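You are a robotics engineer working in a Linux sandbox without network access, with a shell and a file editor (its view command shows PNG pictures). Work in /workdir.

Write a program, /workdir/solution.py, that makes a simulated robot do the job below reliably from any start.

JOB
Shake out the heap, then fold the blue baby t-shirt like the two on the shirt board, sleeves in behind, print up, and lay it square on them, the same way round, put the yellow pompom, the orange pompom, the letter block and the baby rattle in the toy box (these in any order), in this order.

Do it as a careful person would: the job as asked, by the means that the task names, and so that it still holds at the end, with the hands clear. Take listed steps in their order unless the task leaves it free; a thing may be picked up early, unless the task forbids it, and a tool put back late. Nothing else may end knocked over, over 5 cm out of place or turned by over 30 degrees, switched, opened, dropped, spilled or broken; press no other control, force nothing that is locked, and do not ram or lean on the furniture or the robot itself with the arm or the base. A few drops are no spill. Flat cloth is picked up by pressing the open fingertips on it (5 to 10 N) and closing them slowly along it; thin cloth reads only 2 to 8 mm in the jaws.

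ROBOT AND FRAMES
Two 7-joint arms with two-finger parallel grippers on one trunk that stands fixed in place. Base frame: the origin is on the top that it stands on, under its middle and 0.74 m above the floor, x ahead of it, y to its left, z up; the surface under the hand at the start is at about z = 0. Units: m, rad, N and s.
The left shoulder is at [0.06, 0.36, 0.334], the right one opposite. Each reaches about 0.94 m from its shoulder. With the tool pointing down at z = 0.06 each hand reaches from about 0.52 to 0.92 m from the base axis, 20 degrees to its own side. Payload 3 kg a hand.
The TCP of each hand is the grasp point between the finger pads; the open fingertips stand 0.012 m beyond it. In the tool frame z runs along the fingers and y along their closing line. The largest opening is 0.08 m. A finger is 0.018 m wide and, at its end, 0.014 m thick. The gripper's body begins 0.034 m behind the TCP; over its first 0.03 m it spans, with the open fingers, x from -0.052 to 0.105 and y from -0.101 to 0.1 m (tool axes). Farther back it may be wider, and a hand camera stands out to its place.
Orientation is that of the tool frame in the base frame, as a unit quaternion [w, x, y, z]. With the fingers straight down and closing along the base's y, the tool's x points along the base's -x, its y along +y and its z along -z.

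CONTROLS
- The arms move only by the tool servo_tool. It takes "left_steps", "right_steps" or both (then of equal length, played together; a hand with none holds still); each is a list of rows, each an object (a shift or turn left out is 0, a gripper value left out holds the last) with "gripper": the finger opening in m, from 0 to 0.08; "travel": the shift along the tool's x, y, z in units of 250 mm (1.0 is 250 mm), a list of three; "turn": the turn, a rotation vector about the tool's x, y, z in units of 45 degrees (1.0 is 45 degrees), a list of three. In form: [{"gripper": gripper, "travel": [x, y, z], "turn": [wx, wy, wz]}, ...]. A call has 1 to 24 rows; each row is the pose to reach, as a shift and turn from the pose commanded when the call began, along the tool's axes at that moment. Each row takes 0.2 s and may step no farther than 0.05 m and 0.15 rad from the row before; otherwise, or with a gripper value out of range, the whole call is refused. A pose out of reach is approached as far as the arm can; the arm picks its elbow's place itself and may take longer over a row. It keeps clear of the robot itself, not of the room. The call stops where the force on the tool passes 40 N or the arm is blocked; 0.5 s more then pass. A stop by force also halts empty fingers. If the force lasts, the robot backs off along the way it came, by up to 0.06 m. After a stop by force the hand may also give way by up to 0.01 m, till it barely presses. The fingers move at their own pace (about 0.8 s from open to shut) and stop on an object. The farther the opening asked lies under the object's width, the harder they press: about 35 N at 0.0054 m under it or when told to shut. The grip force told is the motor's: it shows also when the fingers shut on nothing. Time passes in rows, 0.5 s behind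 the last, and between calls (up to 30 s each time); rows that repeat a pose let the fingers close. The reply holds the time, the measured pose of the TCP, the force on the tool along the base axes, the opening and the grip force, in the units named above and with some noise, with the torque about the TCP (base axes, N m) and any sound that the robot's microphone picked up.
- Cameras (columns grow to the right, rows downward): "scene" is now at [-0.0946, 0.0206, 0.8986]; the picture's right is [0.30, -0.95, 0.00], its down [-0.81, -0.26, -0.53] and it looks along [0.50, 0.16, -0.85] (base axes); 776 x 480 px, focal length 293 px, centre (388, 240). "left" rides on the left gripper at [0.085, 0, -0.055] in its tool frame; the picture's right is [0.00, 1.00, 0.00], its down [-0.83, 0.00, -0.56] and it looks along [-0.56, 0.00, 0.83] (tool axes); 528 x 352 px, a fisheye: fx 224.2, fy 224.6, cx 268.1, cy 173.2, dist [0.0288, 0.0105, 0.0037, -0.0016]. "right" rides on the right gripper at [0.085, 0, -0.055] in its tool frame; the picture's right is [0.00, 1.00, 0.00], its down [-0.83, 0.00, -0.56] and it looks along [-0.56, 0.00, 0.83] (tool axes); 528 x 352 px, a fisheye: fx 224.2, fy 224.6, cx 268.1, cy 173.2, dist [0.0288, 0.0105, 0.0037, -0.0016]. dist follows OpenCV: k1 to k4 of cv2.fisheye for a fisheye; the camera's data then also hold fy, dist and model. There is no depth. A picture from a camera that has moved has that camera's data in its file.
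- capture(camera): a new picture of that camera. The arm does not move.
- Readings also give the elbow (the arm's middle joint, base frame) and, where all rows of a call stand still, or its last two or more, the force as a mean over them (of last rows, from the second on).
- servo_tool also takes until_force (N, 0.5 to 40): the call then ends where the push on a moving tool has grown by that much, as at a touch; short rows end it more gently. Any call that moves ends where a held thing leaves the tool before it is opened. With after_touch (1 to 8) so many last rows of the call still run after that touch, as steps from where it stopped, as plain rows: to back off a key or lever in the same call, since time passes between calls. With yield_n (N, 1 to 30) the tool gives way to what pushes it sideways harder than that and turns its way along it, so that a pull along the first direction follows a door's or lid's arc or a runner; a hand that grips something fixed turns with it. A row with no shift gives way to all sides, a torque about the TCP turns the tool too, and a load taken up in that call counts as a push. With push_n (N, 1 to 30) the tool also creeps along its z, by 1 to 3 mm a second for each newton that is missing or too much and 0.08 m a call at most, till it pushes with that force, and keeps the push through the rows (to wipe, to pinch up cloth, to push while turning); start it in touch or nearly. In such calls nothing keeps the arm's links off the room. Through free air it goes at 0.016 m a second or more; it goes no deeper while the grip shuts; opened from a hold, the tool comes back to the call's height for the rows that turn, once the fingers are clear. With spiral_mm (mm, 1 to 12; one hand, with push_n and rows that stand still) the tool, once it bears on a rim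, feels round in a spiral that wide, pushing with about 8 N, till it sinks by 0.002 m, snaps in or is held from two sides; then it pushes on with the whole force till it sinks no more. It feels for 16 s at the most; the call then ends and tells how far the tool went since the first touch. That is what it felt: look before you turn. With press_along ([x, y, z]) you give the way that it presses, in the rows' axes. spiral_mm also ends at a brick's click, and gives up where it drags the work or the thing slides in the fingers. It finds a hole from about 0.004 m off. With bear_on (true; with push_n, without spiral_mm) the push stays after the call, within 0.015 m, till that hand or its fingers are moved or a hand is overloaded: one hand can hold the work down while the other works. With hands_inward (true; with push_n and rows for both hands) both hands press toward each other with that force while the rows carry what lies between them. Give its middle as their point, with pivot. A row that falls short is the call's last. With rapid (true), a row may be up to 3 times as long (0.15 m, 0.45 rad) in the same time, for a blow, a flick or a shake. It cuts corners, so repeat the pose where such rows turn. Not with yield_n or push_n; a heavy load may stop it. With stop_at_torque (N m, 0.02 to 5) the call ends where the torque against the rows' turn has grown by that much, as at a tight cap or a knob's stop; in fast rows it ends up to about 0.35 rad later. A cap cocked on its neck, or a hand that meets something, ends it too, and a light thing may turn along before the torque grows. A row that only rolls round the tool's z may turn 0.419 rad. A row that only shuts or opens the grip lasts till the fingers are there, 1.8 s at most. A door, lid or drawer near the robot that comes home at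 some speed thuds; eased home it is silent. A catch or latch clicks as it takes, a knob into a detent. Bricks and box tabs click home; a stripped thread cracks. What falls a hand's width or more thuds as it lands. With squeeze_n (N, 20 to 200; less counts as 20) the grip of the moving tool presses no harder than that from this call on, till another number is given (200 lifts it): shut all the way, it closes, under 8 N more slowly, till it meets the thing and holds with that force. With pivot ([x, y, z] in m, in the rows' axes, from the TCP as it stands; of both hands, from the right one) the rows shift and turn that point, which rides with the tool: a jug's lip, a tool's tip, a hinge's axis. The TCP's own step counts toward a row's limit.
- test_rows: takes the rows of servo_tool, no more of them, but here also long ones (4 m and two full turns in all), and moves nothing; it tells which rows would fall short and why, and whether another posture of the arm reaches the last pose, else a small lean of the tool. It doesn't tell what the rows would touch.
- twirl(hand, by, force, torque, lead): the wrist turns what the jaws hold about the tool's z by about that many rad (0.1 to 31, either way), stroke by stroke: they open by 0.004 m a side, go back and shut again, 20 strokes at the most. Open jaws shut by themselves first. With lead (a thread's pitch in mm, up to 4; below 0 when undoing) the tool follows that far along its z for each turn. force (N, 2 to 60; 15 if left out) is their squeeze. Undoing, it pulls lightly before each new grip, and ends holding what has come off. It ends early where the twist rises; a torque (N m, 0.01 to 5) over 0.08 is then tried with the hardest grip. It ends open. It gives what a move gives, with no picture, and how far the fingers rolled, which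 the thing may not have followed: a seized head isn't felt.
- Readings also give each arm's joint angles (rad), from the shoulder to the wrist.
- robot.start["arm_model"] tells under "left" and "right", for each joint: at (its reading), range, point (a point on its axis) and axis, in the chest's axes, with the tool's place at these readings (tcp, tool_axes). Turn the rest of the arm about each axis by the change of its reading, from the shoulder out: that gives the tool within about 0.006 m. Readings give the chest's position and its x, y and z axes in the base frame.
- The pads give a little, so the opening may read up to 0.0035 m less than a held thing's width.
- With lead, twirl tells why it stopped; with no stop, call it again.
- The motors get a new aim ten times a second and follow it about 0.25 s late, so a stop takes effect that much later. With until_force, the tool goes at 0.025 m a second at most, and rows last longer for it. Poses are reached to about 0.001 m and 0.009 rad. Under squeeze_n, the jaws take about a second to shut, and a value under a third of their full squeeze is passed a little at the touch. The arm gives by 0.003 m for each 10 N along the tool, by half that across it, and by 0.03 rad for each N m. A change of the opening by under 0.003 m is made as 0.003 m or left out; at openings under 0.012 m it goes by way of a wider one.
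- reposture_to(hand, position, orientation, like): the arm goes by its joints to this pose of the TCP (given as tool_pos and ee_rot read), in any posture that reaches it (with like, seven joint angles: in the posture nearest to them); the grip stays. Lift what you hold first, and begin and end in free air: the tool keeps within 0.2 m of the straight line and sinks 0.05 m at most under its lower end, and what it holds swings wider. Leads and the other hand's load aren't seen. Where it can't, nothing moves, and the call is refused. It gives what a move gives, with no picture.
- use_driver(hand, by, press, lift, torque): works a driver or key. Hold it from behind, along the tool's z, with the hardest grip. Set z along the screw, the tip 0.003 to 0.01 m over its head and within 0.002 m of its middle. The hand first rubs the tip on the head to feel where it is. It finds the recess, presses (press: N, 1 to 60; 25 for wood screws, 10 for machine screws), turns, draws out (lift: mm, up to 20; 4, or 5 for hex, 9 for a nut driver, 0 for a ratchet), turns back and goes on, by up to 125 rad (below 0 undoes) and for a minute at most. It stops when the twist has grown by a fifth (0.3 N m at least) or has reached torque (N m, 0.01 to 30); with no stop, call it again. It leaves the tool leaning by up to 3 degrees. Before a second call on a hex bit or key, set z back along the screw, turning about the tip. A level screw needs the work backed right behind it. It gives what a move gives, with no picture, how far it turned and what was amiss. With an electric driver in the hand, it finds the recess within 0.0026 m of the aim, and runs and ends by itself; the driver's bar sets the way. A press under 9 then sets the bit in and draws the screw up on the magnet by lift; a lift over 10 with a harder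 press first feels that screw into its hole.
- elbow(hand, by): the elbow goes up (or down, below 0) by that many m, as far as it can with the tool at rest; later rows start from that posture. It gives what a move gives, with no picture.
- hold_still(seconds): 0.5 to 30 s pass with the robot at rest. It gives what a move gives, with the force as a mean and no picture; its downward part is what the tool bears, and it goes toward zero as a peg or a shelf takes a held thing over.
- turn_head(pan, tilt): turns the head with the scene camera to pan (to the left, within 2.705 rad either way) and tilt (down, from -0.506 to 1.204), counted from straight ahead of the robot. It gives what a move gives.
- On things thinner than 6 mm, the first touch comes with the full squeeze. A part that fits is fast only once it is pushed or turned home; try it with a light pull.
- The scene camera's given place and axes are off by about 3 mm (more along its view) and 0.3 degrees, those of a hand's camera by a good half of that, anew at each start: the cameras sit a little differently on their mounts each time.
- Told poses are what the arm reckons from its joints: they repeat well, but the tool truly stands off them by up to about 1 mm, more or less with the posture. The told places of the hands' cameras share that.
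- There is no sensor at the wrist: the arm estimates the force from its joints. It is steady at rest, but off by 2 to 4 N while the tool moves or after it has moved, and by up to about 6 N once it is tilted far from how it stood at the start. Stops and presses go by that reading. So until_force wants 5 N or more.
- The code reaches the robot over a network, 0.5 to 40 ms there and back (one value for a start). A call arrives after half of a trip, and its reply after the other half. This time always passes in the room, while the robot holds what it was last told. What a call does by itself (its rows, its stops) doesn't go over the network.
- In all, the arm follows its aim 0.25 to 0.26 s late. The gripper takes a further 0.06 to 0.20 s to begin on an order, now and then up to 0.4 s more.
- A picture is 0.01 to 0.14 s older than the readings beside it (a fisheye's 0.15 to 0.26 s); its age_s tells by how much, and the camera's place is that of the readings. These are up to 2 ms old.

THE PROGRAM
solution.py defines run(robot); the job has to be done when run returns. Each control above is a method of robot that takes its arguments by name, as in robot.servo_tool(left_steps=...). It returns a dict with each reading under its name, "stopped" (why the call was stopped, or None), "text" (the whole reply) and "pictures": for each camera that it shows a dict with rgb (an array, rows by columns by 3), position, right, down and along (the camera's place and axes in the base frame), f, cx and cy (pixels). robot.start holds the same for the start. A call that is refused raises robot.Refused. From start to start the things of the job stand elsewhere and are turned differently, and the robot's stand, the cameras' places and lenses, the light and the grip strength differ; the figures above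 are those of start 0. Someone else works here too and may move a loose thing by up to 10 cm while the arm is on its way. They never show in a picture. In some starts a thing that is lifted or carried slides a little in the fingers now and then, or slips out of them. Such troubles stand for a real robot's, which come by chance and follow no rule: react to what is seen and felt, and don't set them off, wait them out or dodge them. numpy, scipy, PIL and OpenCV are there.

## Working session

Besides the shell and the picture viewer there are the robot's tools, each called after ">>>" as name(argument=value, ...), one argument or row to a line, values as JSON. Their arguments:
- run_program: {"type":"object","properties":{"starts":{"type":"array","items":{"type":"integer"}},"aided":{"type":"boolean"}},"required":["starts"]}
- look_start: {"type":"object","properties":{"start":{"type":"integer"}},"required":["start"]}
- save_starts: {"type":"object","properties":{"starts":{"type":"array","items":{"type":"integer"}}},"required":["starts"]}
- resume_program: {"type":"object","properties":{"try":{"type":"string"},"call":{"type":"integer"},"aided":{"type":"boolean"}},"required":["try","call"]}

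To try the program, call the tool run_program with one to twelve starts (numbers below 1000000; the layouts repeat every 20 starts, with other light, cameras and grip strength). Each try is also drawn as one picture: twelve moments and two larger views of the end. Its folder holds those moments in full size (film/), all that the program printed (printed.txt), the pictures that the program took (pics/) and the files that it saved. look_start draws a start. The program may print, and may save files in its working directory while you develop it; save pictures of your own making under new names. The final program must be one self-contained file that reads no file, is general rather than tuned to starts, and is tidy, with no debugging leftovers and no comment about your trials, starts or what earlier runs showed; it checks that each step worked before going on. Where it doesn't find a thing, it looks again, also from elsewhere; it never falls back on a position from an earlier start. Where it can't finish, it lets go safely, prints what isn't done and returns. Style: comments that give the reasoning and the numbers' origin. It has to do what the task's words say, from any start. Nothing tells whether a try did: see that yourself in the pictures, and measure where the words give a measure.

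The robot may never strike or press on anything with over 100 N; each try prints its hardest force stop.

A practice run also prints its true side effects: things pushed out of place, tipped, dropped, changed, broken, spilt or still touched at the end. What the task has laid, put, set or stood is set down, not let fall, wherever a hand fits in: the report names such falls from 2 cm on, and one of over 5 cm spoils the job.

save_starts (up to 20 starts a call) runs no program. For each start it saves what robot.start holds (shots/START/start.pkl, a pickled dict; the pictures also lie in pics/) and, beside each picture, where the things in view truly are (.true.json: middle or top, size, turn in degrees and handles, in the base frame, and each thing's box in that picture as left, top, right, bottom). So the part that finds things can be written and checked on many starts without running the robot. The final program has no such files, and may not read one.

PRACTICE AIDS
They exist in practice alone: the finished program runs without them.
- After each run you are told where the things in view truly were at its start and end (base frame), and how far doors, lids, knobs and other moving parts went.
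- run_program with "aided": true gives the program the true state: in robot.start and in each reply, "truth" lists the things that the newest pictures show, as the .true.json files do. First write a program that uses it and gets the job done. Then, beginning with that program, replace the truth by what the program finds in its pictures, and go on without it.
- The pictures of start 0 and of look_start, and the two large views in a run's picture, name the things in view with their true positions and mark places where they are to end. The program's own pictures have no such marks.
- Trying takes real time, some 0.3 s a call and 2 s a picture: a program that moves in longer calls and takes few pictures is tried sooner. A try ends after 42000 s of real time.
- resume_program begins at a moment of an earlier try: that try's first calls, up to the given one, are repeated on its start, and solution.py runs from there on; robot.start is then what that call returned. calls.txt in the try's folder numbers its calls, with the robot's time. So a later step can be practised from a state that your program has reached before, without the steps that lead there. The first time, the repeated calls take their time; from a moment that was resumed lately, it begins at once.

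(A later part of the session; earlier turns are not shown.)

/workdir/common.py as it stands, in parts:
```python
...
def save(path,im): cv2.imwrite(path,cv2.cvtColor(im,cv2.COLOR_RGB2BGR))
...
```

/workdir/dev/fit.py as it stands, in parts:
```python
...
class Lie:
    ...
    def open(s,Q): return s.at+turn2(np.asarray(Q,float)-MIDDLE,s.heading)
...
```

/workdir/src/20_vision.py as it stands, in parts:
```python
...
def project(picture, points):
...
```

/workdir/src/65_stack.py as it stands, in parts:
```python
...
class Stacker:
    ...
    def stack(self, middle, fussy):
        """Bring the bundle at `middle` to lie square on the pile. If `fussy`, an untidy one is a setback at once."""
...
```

>>> run_program(
  starts=[7,8,11,16,18,2],
  aided=true,
)

```text
start 7: the program ran to its end; ended at 123 s after 65 calls; force stops 0; side effects: none; picture: runs/033_start7/film.png
truly, at the start (base frame, m): blue baby t-shirt middle [0.442, -0.083, 0.034], its own corners (two of the hem, then the upper outer ends) [[0.403, -0.036, 0.002], [0.418, -0.065, 0.002], [0.391, -0.162, 0.006], [0.533, -0.045, 0.001]], the middle of its top edge [0.485, -0.163, 0.007], 23% lying open; pompom middle [0.222, 0.211, 0.028], turned 117.0 degrees; toy box top [0.465, 0.165, 0.01], turned -89.0 degrees; pompom middle [0.25, 0.101, 0.028], turned -31.0 degrees; letter block middle [0.328, 0.225, 0.024], turned -81.0 degrees; baby rattle middle [0.327, 0.104, 0.021], turned -112.0 degrees; light switch rocker middle [0.785, 0.4, 0.453], turned to 7.0 degrees (shut -7.0, open 7.0); sewing tub middle [0.676, 0.156, 0.035], turned -90.0 degrees; toy box middle [0.465, 0.165, 0.031], turned -89.0 degrees; toy board middle [0.375, 0.164, 0.003], turned -89.0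 degrees; door lever middle [0.822, 0.762, 0.281], turned to -0.0 degrees (shut 0.0, open 40.0)
truly, at the end (base frame, m): blue baby t-shirt middle [0.442, -0.083, 0.034], its own corners (two of the hem, then the upper outer ends) [[0.403, -0.036, 0.002], [0.418, -0.065, 0.002], [0.391, -0.162, 0.006], [0.533, -0.045, 0.001]], the middle of its top edge [0.485, -0.163, 0.007], 23% lying open; pompom middle [0.222, 0.211, 0.028], turned 117.0 degrees; toy box top [0.465, 0.165, 0.01], turned -89.0 degrees; pompom middle [0.25, 0.101, 0.028], turned -31.0 degrees; letter block middle [0.328, 0.225, 0.024], turned -81.0 degrees; baby rattle middle [0.327, 0.104, 0.021], turned -112.0 degrees; folded baby t-shirt middle [0.484, -0.469, 0.036], turned -54.0 degrees; folded baby t-shirt middle [0.486, -0.466, 0.016], turned -55.0 degrees; shirt board middle [0.485, -0.464, 0.003], turned -55.0 degrees; toy box middle [0.465, 0.165, 0.031], turned -89.0 degrees; toy board middle [0.375, 0.164, 0.003], turned -89.0 degrees; light switch rocker middle [0.785, 0.4, 0.453], turned to 7.0 degrees (shut -7.0, open 7.0)
truly, parts that move: light switch rocker turns from -7 (shut) to 7 (open) degrees: 7 at the start, 7 to 7 on the way, 7 at the end; door lever turns from 0 (shut) to 40 (open) degrees: -0 at the start, -0 to -0 on the way, -0 at the end

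start 8: the program ran to its end; ended at 106 s after 57 calls; force stops 1, the hardest at 40 N; side effects: none; picture: runs/033_start8/film.png
truly, at the start (base frame, m): blue baby t-shirt middle [0.446, 0.015, 0.03], its own corners (two of the hem, then the upper outer ends) [[0.431, 0.043, 0.001], [0.494, 0.068, 0.002], [0.523, 0.049, 0.001], [0.384, -0.038, 0.001]], the middle of its top edge [0.482, 0.027, 0.034], 22% lying open; pompom middle [0.237, 0.314, 0.028], turned 110.0 degrees; toy box top [0.471, 0.235, 0.01], turned -93.0 degrees; pompom middle [0.244, 0.201, 0.028], turned -93.0 degrees; letter block middle [0.339, 0.304, 0.024], turned -85.0 degrees; baby rattle middle [0.334, 0.2, 0.021], turned -99.0 degrees; toy box middle [0.471, 0.235, 0.031], turned -93.0 degrees; toy board middle [0.381, 0.239, 0.003], turned -93.0 degrees; sewing tub middle [0.68, 0.274, 0.035], turned -89.0 degrees; light switch rocker middle [0.785, 0.5, 0.453], turned to 7.0 degrees (shut -7.0, open 7.0)
truly, at the end (base frame, m): blue baby t-shirt middle [0.446, 0.015, 0.03], its own corners (two of the hem, then the upper outer ends) [[0.431, 0.043, 0.001], [0.494, 0.068, 0.002], [0.523, 0.049, 0.001], [0.384, -0.038, 0.001]], the middle of its top edge [0.482, 0.027, 0.034], 22% lying open; pompom middle [0.237, 0.314, 0.028], turned 110.0 degrees; toy box top [0.471, 0.235, 0.01], turned -93.0 degrees; pompom middle [0.244, 0.201, 0.028], turned -93.0 degrees; letter block middle [0.339, 0.304, 0.024], turned -85.0 degrees; baby rattle middle [0.334, 0.2, 0.021], turned -99.0 degrees; toy box middle [0.471, 0.235, 0.031], turned -93.0 degrees; toy board middle [0.381, 0.239, 0.003], turned -93.0 degrees; folded baby t-shirt middle [0.459,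 -0.331, 0.036], turned -61.0 degrees; folded baby t-shirt middle [0.461, -0.326, 0.016], turned -62.0 degrees; shirt board middle [0.46, -0.326, 0.003], turned -62.0 degrees; sewing tub middle [0.68, 0.274, 0.035], turned -89.0 degrees
truly, parts that move: light switch rocker turns from -7 (shut) to 7 (open) degrees: 7 at the start, 7 to 7 on the way, 7 at the end

start 11: the program ran to its end; ended at 68 s after 131 calls; force stops 0; side effects: none; picture: runs/033_start11/film.png
truly, at the start (base frame, m): blue baby t-shirt middle [0.446, -0.085, 0.03], its own corners (two of the hem, then the upper outer ends) [[0.431, -0.057, 0.001], [0.494, -0.032, 0.002], [0.523, -0.051, 0.001], [0.384, -0.138, 0.001]], the middle of its top edge [0.482, -0.073, 0.034], 22% lying open; pompom middle [0.248, 0.172, 0.028], turned -90.0 degrees; toy box top [0.473, 0.12, 0.01], turned -90.0 degrees; pompom middle [0.248, 0.077, 0.028], turned -90.0 degrees; letter block middle [0.338, 0.183, 0.024], turned -82.0 degrees; baby rattle middle [0.338, 0.079, 0.021], turned -96.0 degrees; light switch rocker middle [0.785, 0.4, 0.453], turned to 7.0 degrees (shut -7.0, open 7.0); sewing tub middle [0.676, 0.172, 0.035], turned -91.0 degrees; toy box middle [0.473, 0.12, 0.031], turned -90.0 degrees; toy board middle [0.383, 0.121, 0.003], turned -90.0 degrees
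truly, at the end (base frame, m): blue baby t-shirt middle [0.446, -0.085, 0.03], its own corners (two of the hem, then the upper outer ends) [[0.431, -0.057, 0.001], [0.494, -0.032, 0.002], [0.523, -0.051, 0.001], [0.384, -0.138, 0.001]], the middle of its top edge [0.482, -0.073, 0.034], 22% lying open; pompom middle [0.248, 0.172, 0.028], turned -90.0 degrees; toy box top [0.473, 0.12, 0.01], turned -90.0 degrees; pompom middle [0.248, 0.077, 0.028], turned -90.0 degrees; letter block middle [0.338, 0.183, 0.024], turned -82.0 degrees; baby rattle middle [0.338, 0.079, 0.021], turned -96.0 degrees; folded baby t-shirt middle [0.388, -0.502, 0.036], turned -65.0 degrees; folded baby t-shirt middle [0.392, -0.494, 0.016], turned -67.0 degrees; shirt board middle [0.39, -0.497, 0.003], turned -67.0 degrees; toy box middle [0.473, 0.12, 0.031], turned -90.0 degrees; toy board middle [0.383, 0.121, 0.003], turned -90.0 degrees; light switch rocker middle [0.785, 0.4, 0.453], turned to 7.0 degrees (shut -7.0, open 7.0); sewing tub middle [0.676, 0.172, 0.035], turned -91.0 degrees
truly, parts that move: light switch rocker turns from -7 (shut) to 7 (open) degrees: 7 at the start, 7 to 7 on the way, 7 at the end

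start 16: the program ran to its end; ended at 129 s after 95 calls; force stops 0; side effects: pile board was pushed out of place; picture: runs/033_start16/film.png
truly, at the start (base frame, m): blue baby t-shirt middle [0.446, -0.035, 0.03], its own corners (two of the hem, then the upper outer ends) [[0.431, -0.007, 0.001], [0.494, 0.018, 0.002], [0.523, -0.001, 0.001], [0.384, -0.088, 0.002]], the middle of its top edge [0.482, -0.023, 0.034], 22% lying open; pompom middle [0.254, 0.255, 0.028], turned -90.0 degrees; toy box top [0.479, 0.205, 0.01], turned -90.0 degrees; pompom middle [0.254, 0.16, 0.028], turned -90.0 degrees; letter block middle [0.334, 0.256, 0.024], turned -36.0 degrees; baby rattle middle [0.344, 0.163, 0.021], turned -96.0 degrees; toy box middle [0.479, 0.205, 0.031], turned -90.0 degrees; toy board middle [0.389, 0.205, 0.003], turned -90.0 degrees; light switch rocker middle [0.785, 0.45, 0.453], turned to 7.0 degrees (shut -7.0, open 7.0); sewing tub middle [0.679, 0.23, 0.035], turned -90.0 degrees
truly, at the end (base frame, m): blue baby t-shirt middle [0.446, -0.035, 0.03], its own corners (two of the hem, then the upper outer ends) [[0.431, -0.007, 0.001], [0.494, 0.018, 0.002], [0.523, -0.001, 0.001], [0.384, -0.088, 0.002]], the middle of its top edge [0.482, -0.023, 0.034], 22% lying open; pompom middle [0.254, 0.255, 0.028], turned -90.0 degrees; toy box top [0.479, 0.205, 0.01], turned -90.0 degrees; pompom middle [0.254, 0.16, 0.028], turned -90.0 degrees; letter block middle [0.334, 0.256, 0.024], turned -36.0 degrees; baby rattle middle [0.344, 0.163, 0.021], turned -96.0 degrees; folded baby t-shirt middle [0.347, -0.67, 0.036], turned -93.0 degrees; folded baby t-shirt middle [0.352, -0.673, 0.016], turned -95.0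 degrees; toy board middle [0.389, 0.205, 0.003], turned -90.0 degrees; toy box middle [0.479, 0.205, 0.031], turned -90.0 degrees; shirt board middle [0.35, -0.669, 0.003], turned -94.0 degrees; sewing tub middle [0.679, 0.23, 0.035], turned -90.0 degrees; light switch rocker middle [0.785, 0.45, 0.453], turned to 7.0 degrees (shut -7.0, open 7.0)
truly, parts that move: light switch rocker turns from -7 (shut) to 7 (open) degrees: 7 at the start, 7 to 7 on the way, 7 at the end

start 18: the program ran to its end; ended at 103 s after 54 calls; force stops 0; side effects: none; picture: runs/033_start18/film.png
truly, at the start (base frame, m): blue baby t-shirt middle [0.462, -0.074, 0.03], its own corners (two of the hem, then the upper outer ends) [[0.477, -0.103, 0.001], [0.414, -0.128, 0.002], [0.385, -0.109, 0.001], [0.524, -0.021, 0.001]], the middle of its top edge [0.426, -0.087, 0.034], 22% lying open; pompom middle [0.254, 0.205, 0.028], turned -90.0 degrees; toy box top [0.479, 0.155, 0.01], turned -90.0 degrees; pompom middle [0.254, 0.11, 0.028], turned -90.0 degrees; letter block middle [0.344, 0.217, 0.024], turned -82.0 degrees; baby rattle middle [0.328, 0.116, 0.021], turned -104.0 degrees; light switch rocker middle [0.785, 0.4, 0.453], turned to 7.0 degrees (shut -7.0, open 7.0); sewing tub middle [0.681, 0.163, 0.035], turned -91.0 degrees; toy box middle [0.479, 0.155, 0.031], turned -90.0 degrees; toy board middle [0.389, 0.155, 0.003], turned -90.0 degrees; door lever middle [0.822, 0.762, 0.281], turned to -0.0 degrees (shut 0.0, open 40.0)
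truly, at the end (base frame, m): blue baby t-shirt middle [0.462, -0.074, 0.03], its own corners (two of the hem, then the upper outer ends) [[0.477, -0.103, 0.001], [0.414, -0.128, 0.002], [0.385, -0.109, 0.001], [0.524, -0.021, 0.001]], the middle of its top edge [0.426, -0.087, 0.034], 22% lying open; pompom middle [0.254, 0.205, 0.028], turned -90.0 degrees; toy box top [0.479, 0.155, 0.01], turned -90.0 degrees; pompom middle [0.254, 0.11, 0.028], turned -90.0 degrees; letter block middle [0.344, 0.217, 0.024], turned -82.0 degrees; baby rattle middle [0.328, 0.116, 0.021], turned -104.0 degrees; folded baby t-shirt middle [0.362, -0.472, 0.036], turned -125.0 degrees; folded baby t-shirt middle [0.366, -0.472, 0.016], turned -126.0 degrees; shirt board middle [0.367, -0.471, 0.003], turned -125.0 degrees; toy board middle [0.389, 0.155, 0.003], turned -90.0 degrees; toy box middle [0.479, 0.155, 0.031], turned -90.0 degrees; light switch rocker middle [0.785, 0.4, 0.453], turned to 7.0 degrees (shut -7.0, open 7.0)
truly, parts that move: light switch rocker turns from -7 (shut) to 7 (open) degrees: 7 at the start, 7 to 7 on the way, 7 at the end; door lever turns from 0 (shut) to 40 (open) degrees: -0 at the start, -0 to -0 on the way, -0 at the end

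start 2: the program ran to its end; ended at 73 s after 41 calls; force stops 0; side effects: none; picture: runs/033_start2/film.png
truly, at the start (base frame, m): blue baby t-shirt middle [0.416, 0.024, 0.034], its own corners (two of the hem, then the upper outer ends) [[0.455, -0.024, 0.002], [0.44, 0.005, 0.002], [0.467, 0.103, 0.006], [0.326, -0.014, 0.001]], the middle of its top edge [0.373, 0.103, 0.007], 23% lying open; pompom middle [0.204, 0.305, 0.028], turned -90.0 degrees; toy box top [0.429, 0.255, 0.01], turned -90.0 degrees; pompom middle [0.204, 0.21, 0.028], turned -90.0 degrees; letter block middle [0.294, 0.317, 0.024], turned -82.0 degrees; baby rattle middle [0.278, 0.227, 0.021], turned 83.0 degrees; sewing tub middle [0.629, 0.28, 0.035], turned -90.0 degrees; toy board middle [0.339, 0.255, 0.003], turned -90.0 degrees; toy box middle [0.429, 0.255, 0.031], turned -90.0 degrees; light switch rocker middle [0.735, 0.5, 0.453], turned to 7.0 degrees (shut -7.0, open 7.0)
truly, at the end (base frame, m): blue baby t-shirt middle [0.416, 0.024, 0.034], its own corners (two of the hem, then the upper outer ends) [[0.455, -0.024, 0.002], [0.44, 0.005, 0.002], [0.467, 0.103, 0.006], [0.326, -0.014, 0.001]], the middle of its top edge [0.373, 0.103, 0.007], 23% lying open; pompom middle [0.204, 0.305, 0.028], turned -90.0 degrees; toy box top [0.429, 0.255, 0.01], turned -90.0 degrees; pompom middle [0.204, 0.21, 0.028], turned -90.0 degrees; letter block middle [0.294, 0.317, 0.024], turned -82.0 degrees; baby rattle middle [0.278, 0.227, 0.021], turned 83.0 degrees; toy box middle [0.429, 0.255, 0.031], turned -90.0 degrees; folded baby t-shirt middle [0.391, -0.353, 0.036], turned -86.0 degrees; toy board middle [0.339, 0.255, 0.003], turned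 -90.0 degrees; folded baby t-shirt middle [0.398, -0.35, 0.016], turned -88.0 degrees; shirt board middle [0.395, -0.349, 0.003], turned -87.0 degrees; sewing tub middle [0.629, 0.28, 0.035], turned -90.0 degrees; light switch rocker middle [0.735, 0.5, 0.453], turned to 7.0 degrees (shut -7.0, open 7.0)
truly, parts that move: light switch rocker turns from -7 (shut) to 7 (open) degrees: 7 at the start, 7 to 7 on the way, 7 at the end
```

```bash
cd /workdir; for s in 7 8 11 16 18 2; do echo "== $s"; grep -v '^   #\|truth' runs/033_start$s/log.txt | cut -c1-200; done
```

```text
== 7
tub 0.017999999999999964 0.017999999999999964
box [0.466 0.165] 0.035 pile [ 0.478 -0.454] 36.45550906092719
[('sewing tub', [0.676, 0.156], -90.0), ('toy box', [0.465, 0.165], -89.0)]
board [ 0.489 -0.46 ] 36.2
push [-1.571  0.3   -4.     0.04 ] to [ 0.459 -0.433] 0.4713989849447297 goal [ 0.46  -0.615] 0.0
board [ 0.465 -0.434] 28.0
push [ 1.571  0.    -4.     0.11 ] to [ 0.495 -0.539] 0.04906392147746835 goal [ 0.46  -0.615] 0.0
board [ 0.502 -0.544] 6.5
push [-1.571  0.3   -3.5    0.02 ] to [ 0.495 -0.525] 0.042700408874465134 goal [ 0.46  -0.615] 0.0
board [ 0.496 -0.53 ] 1.9
push [ 1.571 -0.3    0.     0.11 ] to [ 0.467 -0.636] 0.033048819917793626 goal [ 0.46  -0.615] 0.0
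board [ 0.477 -0.637] 1.2
board [ 0.477 -0.637] 1.3
push [-1.571  0.2    0.     0.26 ] to [ 0.419 -0.384] 0.022728640028125024 goal [ 0.42  -0.385] 0.0
board [ 0.428 -0.392] -1.8
board [ 0.428 -0.391] -0.8
push [1.571 0.2   1.    0.2  ] to [ 0.484 -0.582] 0.18580511023542878 goal [ 0.489 -0.46 ] 0.63
board [ 0.481 -0.583] 10.7
push [-1.571 -0.3    3.     0.14 ] to [ 0.468 -0.444] 0.6060705437011955 goal [ 0.489 -0.46 ] 0.63
board [ 0.47  -0.451] 34.6
push [1.571 0.2   1.    0.02 ] to [ 0.485 -0.465] 0.6240149217478836 goal [ 0.489 -0.46 ] 0.63
board [ 0.484 -0.467] 35.1
== 8
tub 0.14400000000000002 0.136
box [0.472 0.235] -0.035 pile [ 0.445 -0.314] 30.612123734696326
[('toy box', [0.471, 0.235], -93.0), ('sewing tub', [0.68, 0.274], -89.0)]
board [ 0.451 -0.32 ] 31.5
push [ 1.571  0.    -4.     0.12 ] to [ 0.487 -0.434] 0.06891081904012492 goal [ 0.445 -0.545] 0.0
board [ 0.487 -0.43 ] 6.1
push [ 1.571 -0.3    0.     0.15 ] to [ 0.458 -0.578] 0.10688622634617856 goal [ 0.445 -0.545] 0.0
board [ 0.464 -0.573] 7.7
push [-1.571  0.3   -3.5    0.03 ] to [ 0.453 -0.545] 0.029172767332447377 goal [ 0.445 -0.545] 0.0
board [ 0.456 -0.554] 3.0
board [ 0.457 -0.554] 2.7
push [-1.571  0.2   -0.5    0.17 ] to [ 0.422 -0.388] -0.03719736444334251 goal [ 0.42  -0.385] 0.0
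board [ 0.42 -0.39] 0.5
board [ 0.42 -0.39] 0.6
push [1.571 0.2   0.    0.14 ] to [ 0.449 -0.527] 0.010842437299322355 goal [ 0.451 -0.32 ] 0.55
board [ 0.449 -0.52 ] 0.6
push [-1.571 -0.3    2.5    0.2  ] to [ 0.457 -0.322] 0.5096093491499233 goal [ 0.451 -0.32 ] 0.55
board [ 0.457 -0.324] 28.8
cabinet 0.0002999999999999999
== 11
tub 0.03199999999999997 0.03799999999999998
box [0.476 0.121] 0.0 pile [ 0.409 -0.525] 28.151090397539758
[('sewing tub', [0.676, 0.172], -91.0), ('toy box', [0.473, 0.12], -90.0)]
board [ 0.423 -0.531] 28.1
push [-1.571  0.3   -4.     0.02 ] to [ 0.41  -0.516] 0.41128124990945075 goal [ 0.409 -0.659] 0.0
board [ 0.413 -0.519] 24.7
push [-1.571  0.3   -1.5    0.02 ] to [ 0.4   -0.504] 0.4008064351905126 goal [ 0.409 -0.659] 0.0
board [ 0.402 -0.506] 22.9
push [-1.571  0.3    0.     0.02 ] to [ 0.389 -0.491] 0.3991433504084515 goal [ 0.409 -0.659] 0.0
board [ 0.391 -0.494] 22.4
SETBACK the shirt board is out of reach
board [ 0.392 -0.495] 23.5
SETBACK the shirt board is out of reach
board [ 0.392 -0.495] 23.5
SETBACK the shirt board is out of reach
board [ 0.392 -0.495] 23.6
SETBACK the shirt board is out of reach
board [ 0.392 -0.495] 23.6
FAILED Traceback (most recent call last):
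  File "solution.py", line 1841, in run
    B.slide(B.aside(),0.03); B.slide(Place((0.42,-0.385),0),0.02); B.put_back()
    ~~~~~~~^^^^^^^^^^^^^^^^
  File "solution.py", line 786, in slide
    raise Setback('the shirt board does not go where it is pushed')
<run_path>.Setback: the shirt board does not go where it is pushed

== 16
tub 0.09199999999999997 0.09399999999999997
box [0.48  0.205] 0.0 pile [ 0.346 -0.423] -26.42450500201791
[('toy box', [0.479, 0.205], -90.0), ('sewing tub', [0.679, 0.23], -90.0)]
board [ 0.349 -0.427] -26.5
push [-1.571 -0.3    4.     0.03 ] to [ 0.368 -0.404] -0.34279660269047085 goal [ 0.38  -0.575] 0.0
board [ 0.367 -0.403] -19.1
push [1.571 0.    4.    0.1  ] to [ 0.353 -0.502] 0.06593824642860596 goal [ 0.38  -0.575] 0.0
board [ 0.347 -0.503] 0.3
push [1.571 0.3   0.    0.08 ] to [ 0.371 -0.58 ] 0.004615543910510611 goal [ 0.38  -0.575] 0.0
board [ 0.349 -0.579] 0.1
push [1.571 0.3   0.    0.03 ] to [ 0.358 -0.608] 0.0009950110455942407 goal [ 0.38  -0.575] 0.0
board [ 0.352 -0.607] 0.3
push [ 1.571  0.2   -1.     0.02 ] to [ 0.356 -0.627] -0.014254753822209348 goal [ 0.38  -0.575] 0.0
board [ 0.349 -0.628] -0.7
push [ 1.571  0.1   -1.     0.02 ] to [ 0.351 -0.648] -0.03276400196102849 goal [ 0.38  -0.575] 0.0
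board [ 0.348 -0.649] -3.0
push [ 1.571  0.    -1.     0.02 ] to [ 0.347 -0.669] -0.07230738731857267 goal [ 0.38  -0.575] 0.0
board [ 0.348 -0.67 ] -4.6
FAILED Traceback (most recent call last):
  File "solution.py", line 1841, in run
    B.slide(B.aside(),0.03); B.slide(Place((0.42,-0.385),0),0.02); B.put_back()
    ~~~~~~~^^^^^^^^^^^^^^^^
  File "solution.py", line 786, in slide
    raise Setback('the shirt board does not go where it is pushed')
<run_path>.Setback: the shirt board does not go where it is pushed

== 18
tub 0.021999999999999967 0.027999999999999973
box [0.481 0.158] 0.0 pile [ 0.352 -0.472] -37.48406326738228
[('sewing tub', [0.681, 0.163], -91.0), ('toy box', [0.479, 0.155], -90.0)]
board [ 0.352 -0.471] -37.2
push [-1.571 -0.3    4.     0.04 ] to [ 0.383 -0.445] -0.48936215058455107 goal [ 0.38  -0.622] 0.0
board [ 0.379 -0.448] -28.0
push [-1.571 -0.3    3.5    0.02 ] to [ 0.393 -0.433] -0.41889415450719825 goal [ 0.38  -0.622] 0.0
board [ 0.393 -0.434] -26.4
push [1.571 0.1   2.5   0.19 ] to [ 0.37  -0.621] 0.014716397282067029 goal [ 0.38  -0.622] 0.0
board [ 0.37  -0.611] 0.4
board [ 0.37  -0.611] 0.3
push [-1.571 -0.2    0.     0.23 ] to [ 0.415 -0.386] 0.005299917294612266 goal [ 0.42  -0.385] 0.0
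board [ 0.413 -0.391] 0.2
board [ 0.413 -0.391] 0.3
push [ 1.571 -0.2   -1.     0.2  ] to [ 0.355 -0.582] -0.19542043147562155 goal [ 0.352 -0.471] -0.65
board [ 0.36  -0.572] -10.4
push [-1.571  0.3   -4.     0.11 ] to [ 0.371 -0.464] -0.6211609756021113 goal [ 0.352 -0.471] -0.65
board [ 0.366 -0.469] -35.1
== 2
tub 0.13 0.14599999999999996
box [0.434 0.257] 0.0 pile [ 0.385 -0.339] 3.8624126594920942
[('sewing tub', [0.629, 0.28], -90.0), ('toy box', [0.429, 0.255], -90.0)]
board [ 0.391 -0.344] 4.0
push [ 1.571 -0.1   -0.5    0.18 ] to [ 0.378 -0.523] -0.021056537741439244 goal [ 0.385 -0.523] 0.0
board [ 0.379 -0.518] 0.0
board [ 0.379 -0.518] -0.1
push [-1.571 -0.3    0.     0.14 ] to [ 0.421 -0.384] -0.0013919403602708075 goal [ 0.42  -0.385] 0.0
board [ 0.42  -0.395] -0.5
board [ 0.421 -0.394] -0.3
push [ 1.571 -0.1    0.     0.1  ] to [ 0.41  -0.494] -0.004696937298562701 goal [ 0.391 -0.344] 0.07
board [ 0.411 -0.492] -0.1
push [-1.571  0.1    0.5    0.15 ] to [ 0.391 -0.343] 0.07353838716627727 goal [ 0.391 -0.344] 0.07
board [ 0.395 -0.353] 2.6
```

```bash
cd /workdir; grep -n 'force' runs/033_start8/log.txt | cut -c1-220 | tail -4; echo; grep -A12 'push \[1.571 0.3   0.    0.08' runs/033_start16/log.txt | cut -c1-200; echo; grep 'test' runs/033_start11/log.txt | head -3 | cut -c1-300; cat mock.py; cat dev/t_push.py; cat t_plan.py
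```

```text
46:   #33 [115s t=59.2] 3 until_force r:[0.463,-0.683,0.016] Fz1 w80.0 e0.54  
58:   #41 [147s t=73.8] 3 until_force r:[0.418,-0.261,0.015] Fz0 w80.0 e0.60  
66:   #47 [169s t=86.9] 3 until_force r:[0.45,-0.65,0.016] Fz1 w80.0 e0.55  
75:   #53 [196s t=102.3] 13 until_force r:[0.45,-0.785,0.012] Fz2 w0.2 e0.53 stopped in row 12 (right hand): the force on the tool passed its limit at 40 N (the readings are from after th 

push [1.571 0.3   0.    0.08 ] to [ 0.371 -0.58 ] 0.004615543910510611 goal [ 0.38  -0.575] 0.0
   #24 [87s t=47.0] 20 r:[0.346,-0.367,0.04] Fz2 w80.1 e0.63  
   #25 [90s t=48.5] 3 until_force r:[0.346,-0.374,0.015] Fz2 w80.1 e0.60  
   #26 [98s t=52.2] 11 r:[0.371,-0.42,0.15] Fz0 w80.1 e0.65  
   #27 [106s t=57.5] 20 r:[0.41,-0.609,0.32] Fz0 w40.0 e0.66  
   #28 pic right
      truth {"centre":[0.446,-0.035,0.03],"corners":[[0.39,0.039,0.002],[0.407,-0.111,0.028],[0.473,-0.103,0.016],[0.492,0.053,0.01]],"top_z":0.097,"own_corners":[[0.431,-0.007,0.001],[0.494,0.018,0.0
board [ 0.349 -0.579] 0.1
push [1.571 0.3   0.    0.03 ] to [ 0.358 -0.608] 0.0009950110455942407 goal [ 0.38  -0.575] 0.0
   #30 [118s t=63.1] 22 r:[0.348,-0.444,0.04] Fz2 w80.1 e0.62  
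   #31 [121s t=64.7] 3 until_force r:[0.349,-0.449,0.014] Fz3 w80.1 e0.58  
   #32 [126s t=67.4] 9 r:[0.356,-0.449,0.151] Fz0 w80.1 e0.65  
   #33 [133s t=71.9] 20 r:[0.397,-0.64,0.319] Fz-1 w40.0 e0.66  

   #23 test: right hand would fall short: row 4, 5, 6, 7, 8, 9, 10, 11, 12, 13, 14, 15, 16, 17, 18, 19, 20, 21, 22, 23, 24 (row 4: the arm would meet the robot's body; short by 0.019 m and 0.175 rad; another posture of the arm reaches the last
   #24 test: right hand would fall short: row 4, 5, 6, 7, 8, 9, 10, 11, 12, 13, 14, 15, 16 (row 4: the arm would meet the robot's body; short by 0.019 m and 0.175 rad; another posture of the arm reaches the last pose)
   #25 test: right hand would fall short: row 4, 5, 6, 7, 8, 9, 10, 11, 12 (row 4: the arm would meet the robot's body; short by 0.019 m and 0.175 rad; another posture of the arm reaches the last pose)
# dry run of the program against a kinematic stand-in, to catch coding errors
import os,glob,sys,pickle,json,traceback; os.chdir('/tmp')
for f in sorted(glob.glob('/workdir/src/[1-8]*.py')): exec(open(f).read())
sys.path.insert(0,'/workdir'); import common as C
np.set_printoptions(precision=3,suppress=True,linewidth=200)
note=print; LANE=0
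src=open('/workdir/t_plan.py').read(); exec(src[src.index('PT='):src.index('if __name__')])
class Mock:
    class Refused(Exception): pass
    def __init__(s,st=0):
        s.start=pickle.load(open(f'/workdir/shots/{st}/start.pkl','rb')); s.st={k:v for k,v in s.start.items() if k!='pictures'}
        s.poly=None; s.z=0.004; s.rows=0; s.calls=0
        s.P={h:(np.array(s.st[h+'_tool_pos']),STRAIGHT_DOWN.copy()) for h in HANDS}
    def rep(s,**k):
        for h in HANDS:
            s.st[h+'_tool_pos']=s.P[h][0].tolist(); x,y,z,w=Rotation.from_matrix(s.P[h][1]).as_quat(); s.st[h+'_ee_rot']=[w,x,y,z]
        s.calls+=1
        return {**s.st,'stopped':None,'text':'every row is in reach',**k}
    def turn_head(s,**k): return s.rep()
    def reposture_to(s,hand,position,orientation,like):
        w,x,y,z=orientation; s.P[hand]=(np.array(position),Rotation.from_quat([x,y,z,w]).as_matrix()); return s.rep()
    def hold_still(s,**k): return s.rep()
    def test_rows(s,**k): return {'text':'every row is in reach'}
    def servo_tool(s,left_steps=None,right_steps=None,rapid=False,**k):
        for h,rows in zip(HANDS,(left_steps,right_steps)):
            if not rows: continue
            assert len(rows)<=24
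            p,R=s.P[h]; lp,lR=p,R
            for r in rows:
                q=p+R@np.array(r.get('travel',[0,0,0]))*0.25; Q=R@Rotation.from_rotvec(np.array(r.get('turn',[0,0,0]))*np.pi/4).as_matrix()
                m=3 if rapid else 1
                if length(q-lp)>0.05*m or Rotation.from_matrix(lR.T@Q).magnitude()>0.15*m: raise s.Refused(f'row too long {length(q-lp)}')
                lp,lR=q,Q
                if 'gripper' in r: assert 0<=r['gripper']<=0.08; s.st[h+'_gripper_width']=max(r['gripper'],0.004)
            lp=lp.copy(); lp[2]=max(lp[2],0.012); s.P[h]=(lp,lR)
        s.rows+=len(left_steps or right_steps)+2.5
        return s.rep()
    def capture(s,camera):
        p=dict(s.start['pictures'][camera])
        if camera!='scene':
            t,R=s.P[camera]; p.update(position=t+R@[0.085,0,-0.055],right=R@[0,1,0],down=R@[-0.83,0,-0.56],along=R@[-0.56,0,0.83])
        im=np.full(p['rgb'].shape,150,np.uint8)
        for poly,col in s.poly:
            q=edge_points(poly,0.004)[0]; u,v=project(p,np.c_[q,np.full(len(q),s.z)])
            cv2.fillPoly(im,[np.round(np.c_[u-0.5,v-0.5]*16).astype(np.int32)],col,shift=4)
        p['rgb']=im; return s.rep(pictures={camera:p})
BLUE=(60,100,130)
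def attempt(name,f):
    r0=M.rows
    try: r=f(); print('OK',name,round((M.rows-r0)*0.2,1),'s'); return r
    except (Setback,GiveUp) as e: print('setback',name,e)
    except Exception: print('ERROR',name); traceback.print_exc()
if __name__=='__main__':
    M=Mock(0); g=Rig(M); d=desk(0); S=Shirt(g,d)
    P=Place((0.55,-0.3),np.radians(130)); M.poly=[(P.world(SHIRT.polygon),BLUE)]
    blob=attempt('look',S.look); place=SHIRT.find(blob)[0]
    attempt('loosen',lambda:S.loosen(blob)); attempt('stretch',lambda:S.stretch_out(blob,0))
    for h in HOLDS: print(attempt('lay',lambda:S.lay_out(place,blob,h)))
    P=Place((0.55,-0.06),np.radians(230)); M.poly=[(P.world(SHIRT.polygon),BLUE)]
    attempt('open',S.open_out)
    attempt('sides',lambda:S.fold_sides(P)); attempt('putdown',S.put_down)
    M.poly=[(P.world(rectangle(0.34,0.16)+(0.17,0)),BLUE)]
    place,blob=P,S.look_closely(P); mid=attempt('across',lambda:S.fold_across(place,blob))
    K=Stacker(S); B=Place(mid,P.heading+np.pi); YEL=(230,200,50)
    M.poly=[(B.world(BUNDLE.polygon),BLUE),(B.world(rectangle(0.05,0.05)-(0.03,0)),YEL)]; M.z=0.012
    b=attempt('measure',lambda:K.look_at(mid))
    attempt('tow',lambda:K.tow(b,d.pile)); attempt('slide',lambda:K.slide(b,d.pile))
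exec(open('/workdir/t_plan.py').read().split("if __name__")[0])
np.set_printoptions(precision=2,suppress=True)
for s in range(20):
    d=desk(s); home=now=d.pile; out=f'{s:2d}'
    for goal,slack in ((Board(None,d).aside(),0.03),(Place((0.42,-0.385),0),0.02),(home,0.015)):
        n=0; L=0
        while apart(now,goal)>slack and n<6:
            p=pushes_toward(now,goal)[0]; now=Place(*pushed(now,p,1)); n+=1; L+=p[3]
        out+=f' | {n} {L:.2f} {apart(now,goal):.3f}'
    print(out)
import os,glob,sys,time,json; os.chdir('/tmp')
for f in sorted(glob.glob('/workdir/src/[1-7]*.py')): exec(open(f).read())
sys.path.insert(0,'/workdir'); import common as C
note=print
PT={0:(0.449,-0.544,3),2:(0.387,-0.342,5),3:(0.483,-0.539,11),5:(0.427,-0.523,-4),7:(0.488,-0.461,37),8:(0.452,-0.326,31),9:(0.444,-0.567,31),10:(0.378,-0.373,-26),11:(0.419,-0.535,29),12:(0.428,-0.46,13),14:(0.396,-0.519,-15),17:(0.444,-0.431,-13),18:(0.349,-0.473,-37),1:(0.467,-0.449,-9),4:(0.475,-0.41,1),6:(0.43,-0.55,12),13:(0.44,-0.40,-24),15:(0.43,-0.45,-22),16:(0.335,-0.425,-25),19:(0.435,-0.5,35)}
def desk(s):
    T=json.load(open(f'/workdir/shots/{s}/pics/000_scene.true.json'))['things']
    tb=[t for t in T if t['name']=='toy box' and 'centre' in t][0]
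    return Desk(Place(tb['centre'][:2],np.radians(tb['yaw']+90)),Place(PT[s][:2],np.radians(PT[s][2])),[t for t in T if t['name']=='sewing tub'][0]['centre'][1]-0.139)
if __name__=='__main__':
  fmt=lambda c,p:f'{np.sqrt(c)*1000:2.0f} {p.world((0.17,0))[0]:.2f},{p.world((0.17,0))[1]:5.2f} {np.degrees(p.heading):3.0f}'
  for s in map(int,sys.argv[1:]):
    d=desk(s); P=Planner(d); out=f'{s:2d} lane {d.lane:.2f}'; t=time.time()
    far=min(d.wall-0.11,0.65); poses={'left':Pose((far-0.41,d.lane+0.12),0.36,-np.pi/2),'right':Pose((far-0.03,d.lane+0.12),0.36,0)}
    hold=Hold((0.235,0.19),(0.235,-0.19)); c,p,_,_=P.landings(hold,hold.grips,poses,(0,1))[0]; out+=' stretch '+fmt(c,p)
    for flip in (0,1):
        o=[(c+l[0],l[1],crossing(l[2])) for c,poses,grips in P.takings(p,HEM) for l in P.landings(HEM,grips,poses,[flip])[:1]]
        c,q,x=min(o,key=lambda o:o[0]); out+=f' | {fmt(c,q)} x{np.degrees(x):4.0f} fold {np.sqrt(P.folding(q))*1000:2.0f} re {np.sqrt(min(t[0] for t in P.takings(q,HEM)))*1000:2.0f}'
    print(out,round(time.time()-t,1),flush=True)
```

View /workdir/runs/033_start16/film.png

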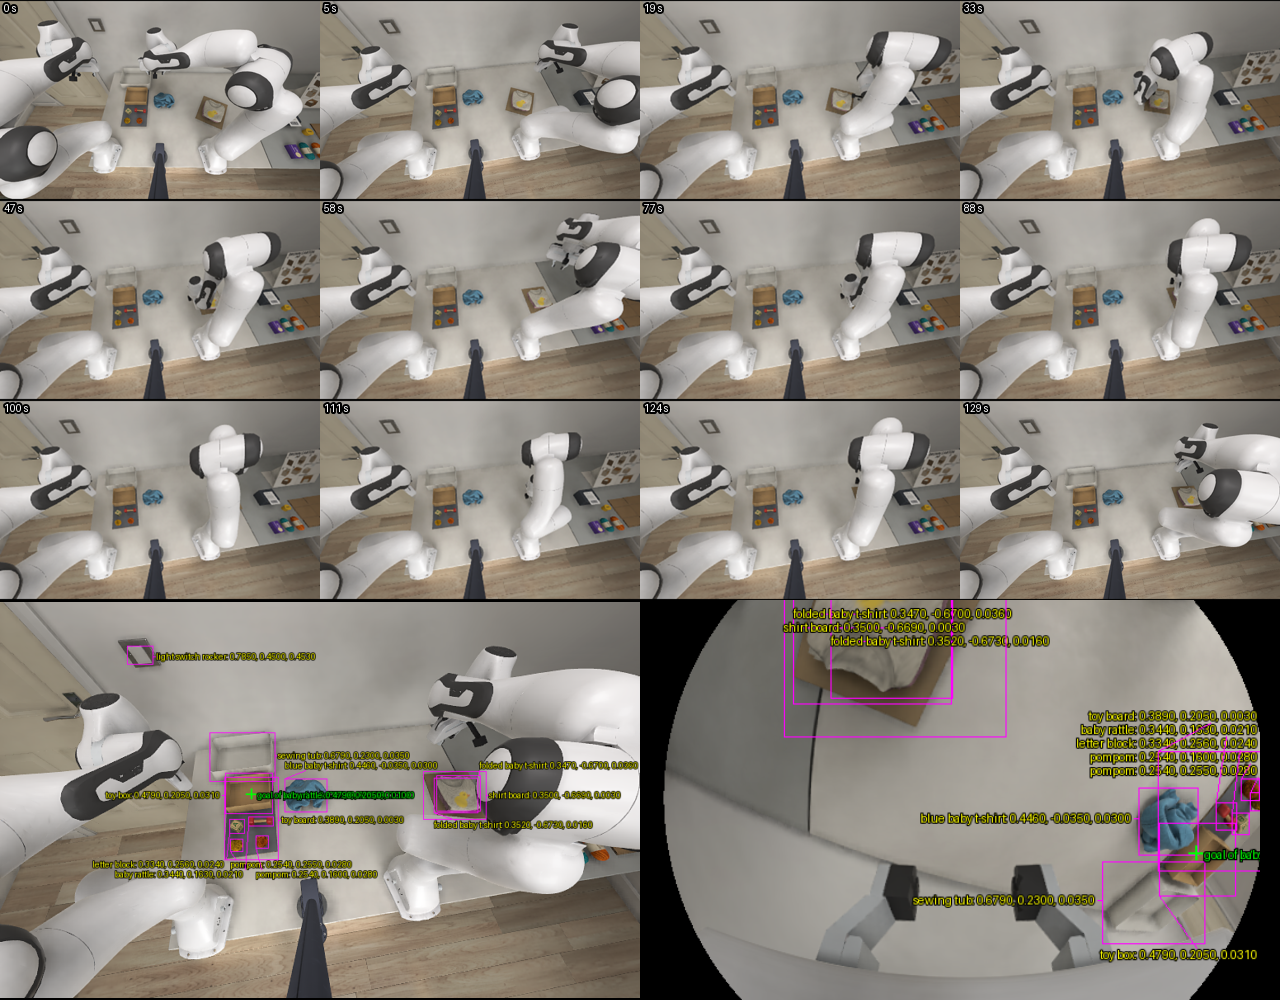

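```bash
cd /workdir; cat mont.py; cat tv.py; ls runs/033_start8/pics | head -40; python3 - <<'E'
from PIL import Image
ims=[Image.open(f'/workdir/shots/{s}/pics/000_scene.png').crop((440,40,776,400)) for s in range(20)]
W=Image.new('RGB',(336*5,360*4))
for k,i in enumerate(ims): W.paste(i,(336*(k%5),360*(k//5)))
W.resize((1400,1200)).save('/workdir/pics/a.png')
E
```

```text
# mont.py run [last N pictures] [columns] [width]
import cv2,glob,sys,numpy as np
r=sys.argv[1]; fs=sorted(glob.glob(f'runs/{r}/pics/*.png')); a=sys.argv[2]
fs=[f for f in fs if int(f.split('/')[-1][:3]) in map(int,a.split(','))] if ',' in a else fs[-int(a):]
C=int(sys.argv[3]) if len(sys.argv)>3 else 4; W=int(sys.argv[4]) if len(sys.argv)>4 else 400
ims=[]
for f in fs:
    im=cv2.resize(cv2.imread(f),(W,W*2//3),interpolation=cv2.INTER_AREA); cv2.putText(im,f.split('/')[-1][:-4],(5,18),0,0.6,(0,255,255),2); ims.append(im)
ims+=[ims[0]*0]*(-len(ims)%C)
cv2.imwrite('pics/a.png',np.vstack([np.hstack(ims[i:i+C]) for i in range(0,len(ims),C)]))
# top views of pictures: tv.py run:n[:z] ... -> pics/a.png (crop round the blue shirt)
import sys,glob,json,os
for f in sorted(glob.glob('/workdir/src/[1-2]*.py')): exec(open(f).read())
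from PIL import Image
tiles=[]; HALF=float(os.environ.get('H',0.14)); N=int(os.environ.get('N',420))
for a in sys.argv[1:]:
    r,n,*z=a.split(':'); z=float(z[0]) if z else 0.012
    f=glob.glob(f'/workdir/runs/{r}/pics/{int(n):03d}_*.png')[0]
    p=json.load(open(f[:-4]+'.json')); p['rgb']=np.array(Image.open(f).convert('RGB'))
    b=TopView([p],z).shirt(); c=b.centre
    g=c+HALF-2*HALF/N*np.stack(np.meshgrid(np.arange(N),np.arange(N),indexing='ij'),-1)
    u,v=project(p,np.dstack([g,np.full((N,N),z)]))
    im=cv2.remap(p['rgb'],np.float32(u-.5),np.float32(v-.5),cv2.INTER_CUBIC)
    im=np.clip(im*1.25,0,255).astype(np.uint8)
    cv2.putText(im,a[2:],(3,14),0,0.45,(255,255,0),1); cv2.line(im,(5,N-6),(5+int(0.05*N/2/HALF),N-6),(255,0,0),2); tiles.append(im)
cols=int(os.environ.get('C',4))
while len(tiles)%cols and len(tiles)>cols: tiles.append(0*tiles[0])
Image.fromarray(np.vstack([np.hstack(tiles[i:i+cols]) for i in range(0,len(tiles),cols)])).save('/workdir/pics/a.png')
000_left.json
000_left.png
000_right.json
000_right.png
000_scene.json
000_scene.png
004_scene.json
004_scene.png
006_left.json
006_left.png
011_right.json
011_right.png
019_right.json
019_right.png
027_right.json
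027_right.png
035_right.json
035_right.png
037_right.json
037_right.png
045_right.json
045_right.png
047_right.json
047_right.png
056_right.json
056_right.png
064_right.json
064_right.png
066_right.json
066_right.png
072_scene.json
072_scene.png
```

View /workdir/pics/a.png

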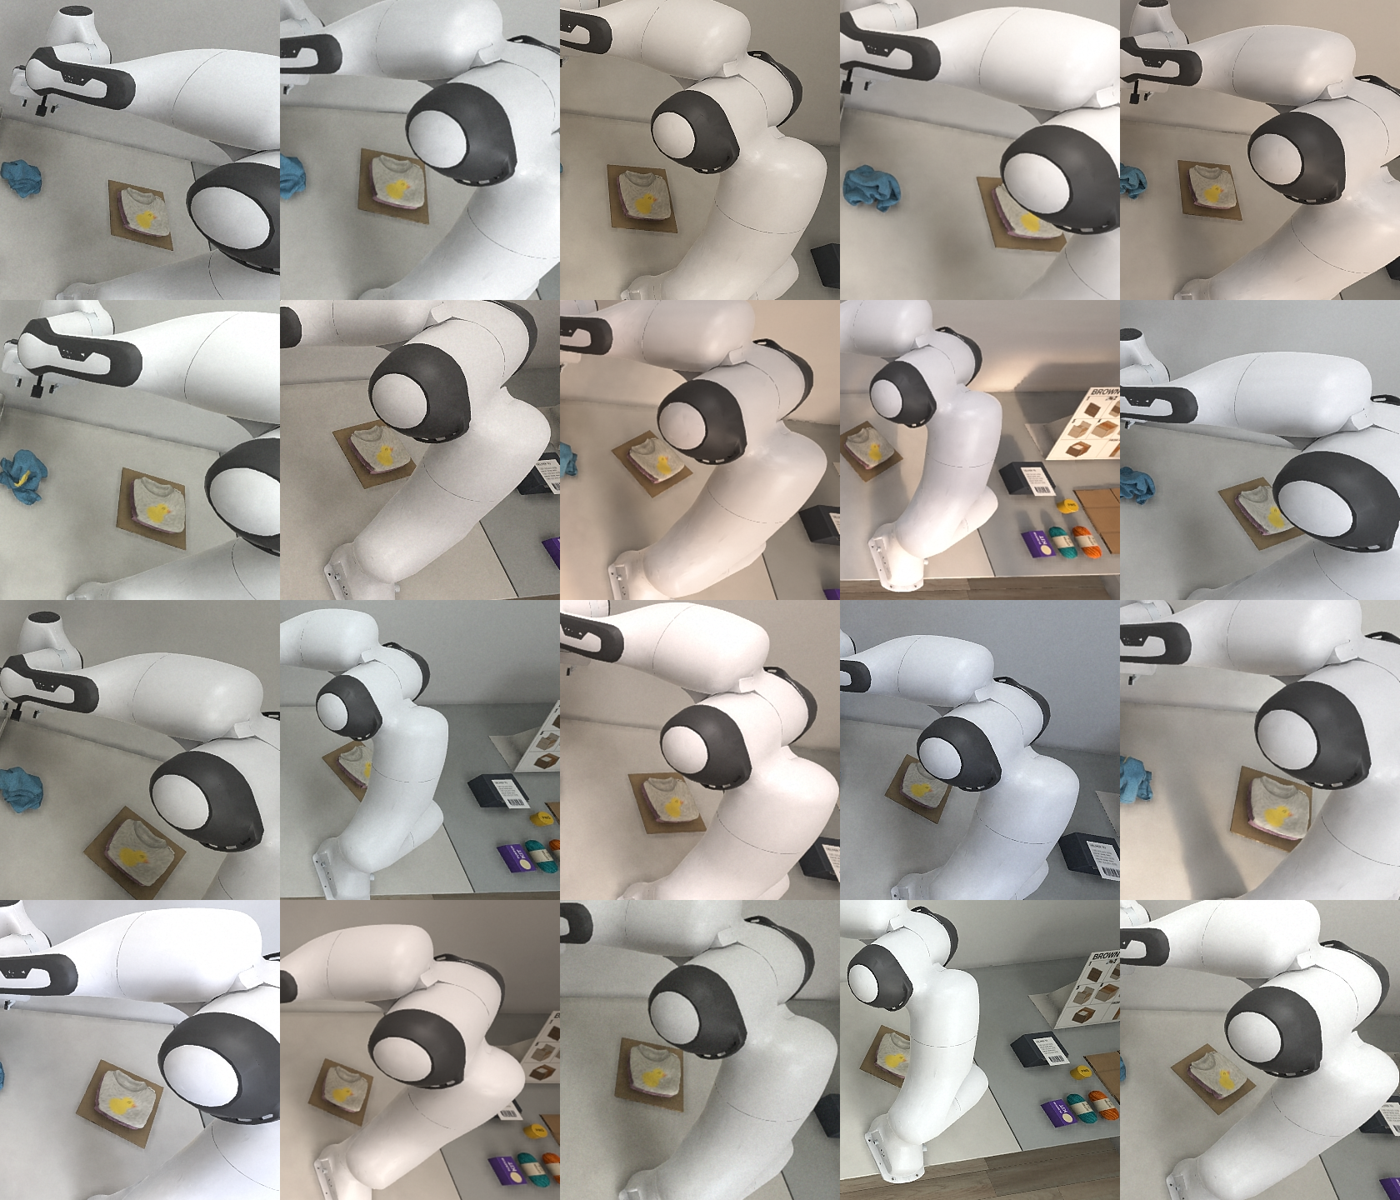

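```bash
cd /workdir; python3 - <<'E'
import glob,json
for f in sorted(glob.glob('/workdir/src/[1-2]*.py')): exec(open(f).read())
from PIL import Image
tiles=[]
for f,by in (('shots/8/pics/000_scene.png',0.235),('shots/18/pics/000_scene.png',0.155),('shots/11/pics/000_scene.png',0.12)):
    p=json.load(open(f[:-4]+'.json')); rgb=np.array(Image.open(f).convert('RGB'))
    g=np.array([0.85,by-0.6])-0.002*np.stack(np.meshgrid(np.arange(450),np.arange(400),indexing='ij'),-1)
    u,v=project(p,np.dstack([g,np.zeros(g.shape[:2])]))
    im=cv2.remap(rgb,np.float32(u-.5),np.float32(v-.5),cv2.INTER_CUBIC)
    for k in range(1,8): cv2.line(im,(50*k,0),(50*k,450),(255,0,0),1); cv2.putText(im,f'{0.6+0.1*k:.1f}',(50*k+2,12),0,0.4,(0,0,255),1)
    for k in range(9): cv2.putText(im,f'{0.8-0.1*k:.1f}',(0,25+50*k),0,0.4,(0,0,255),1)
    tiles.append(im)
Image.fromarray(np.hstack(tiles)).save('pics/a.png')
E
```

```text
(no output)
```

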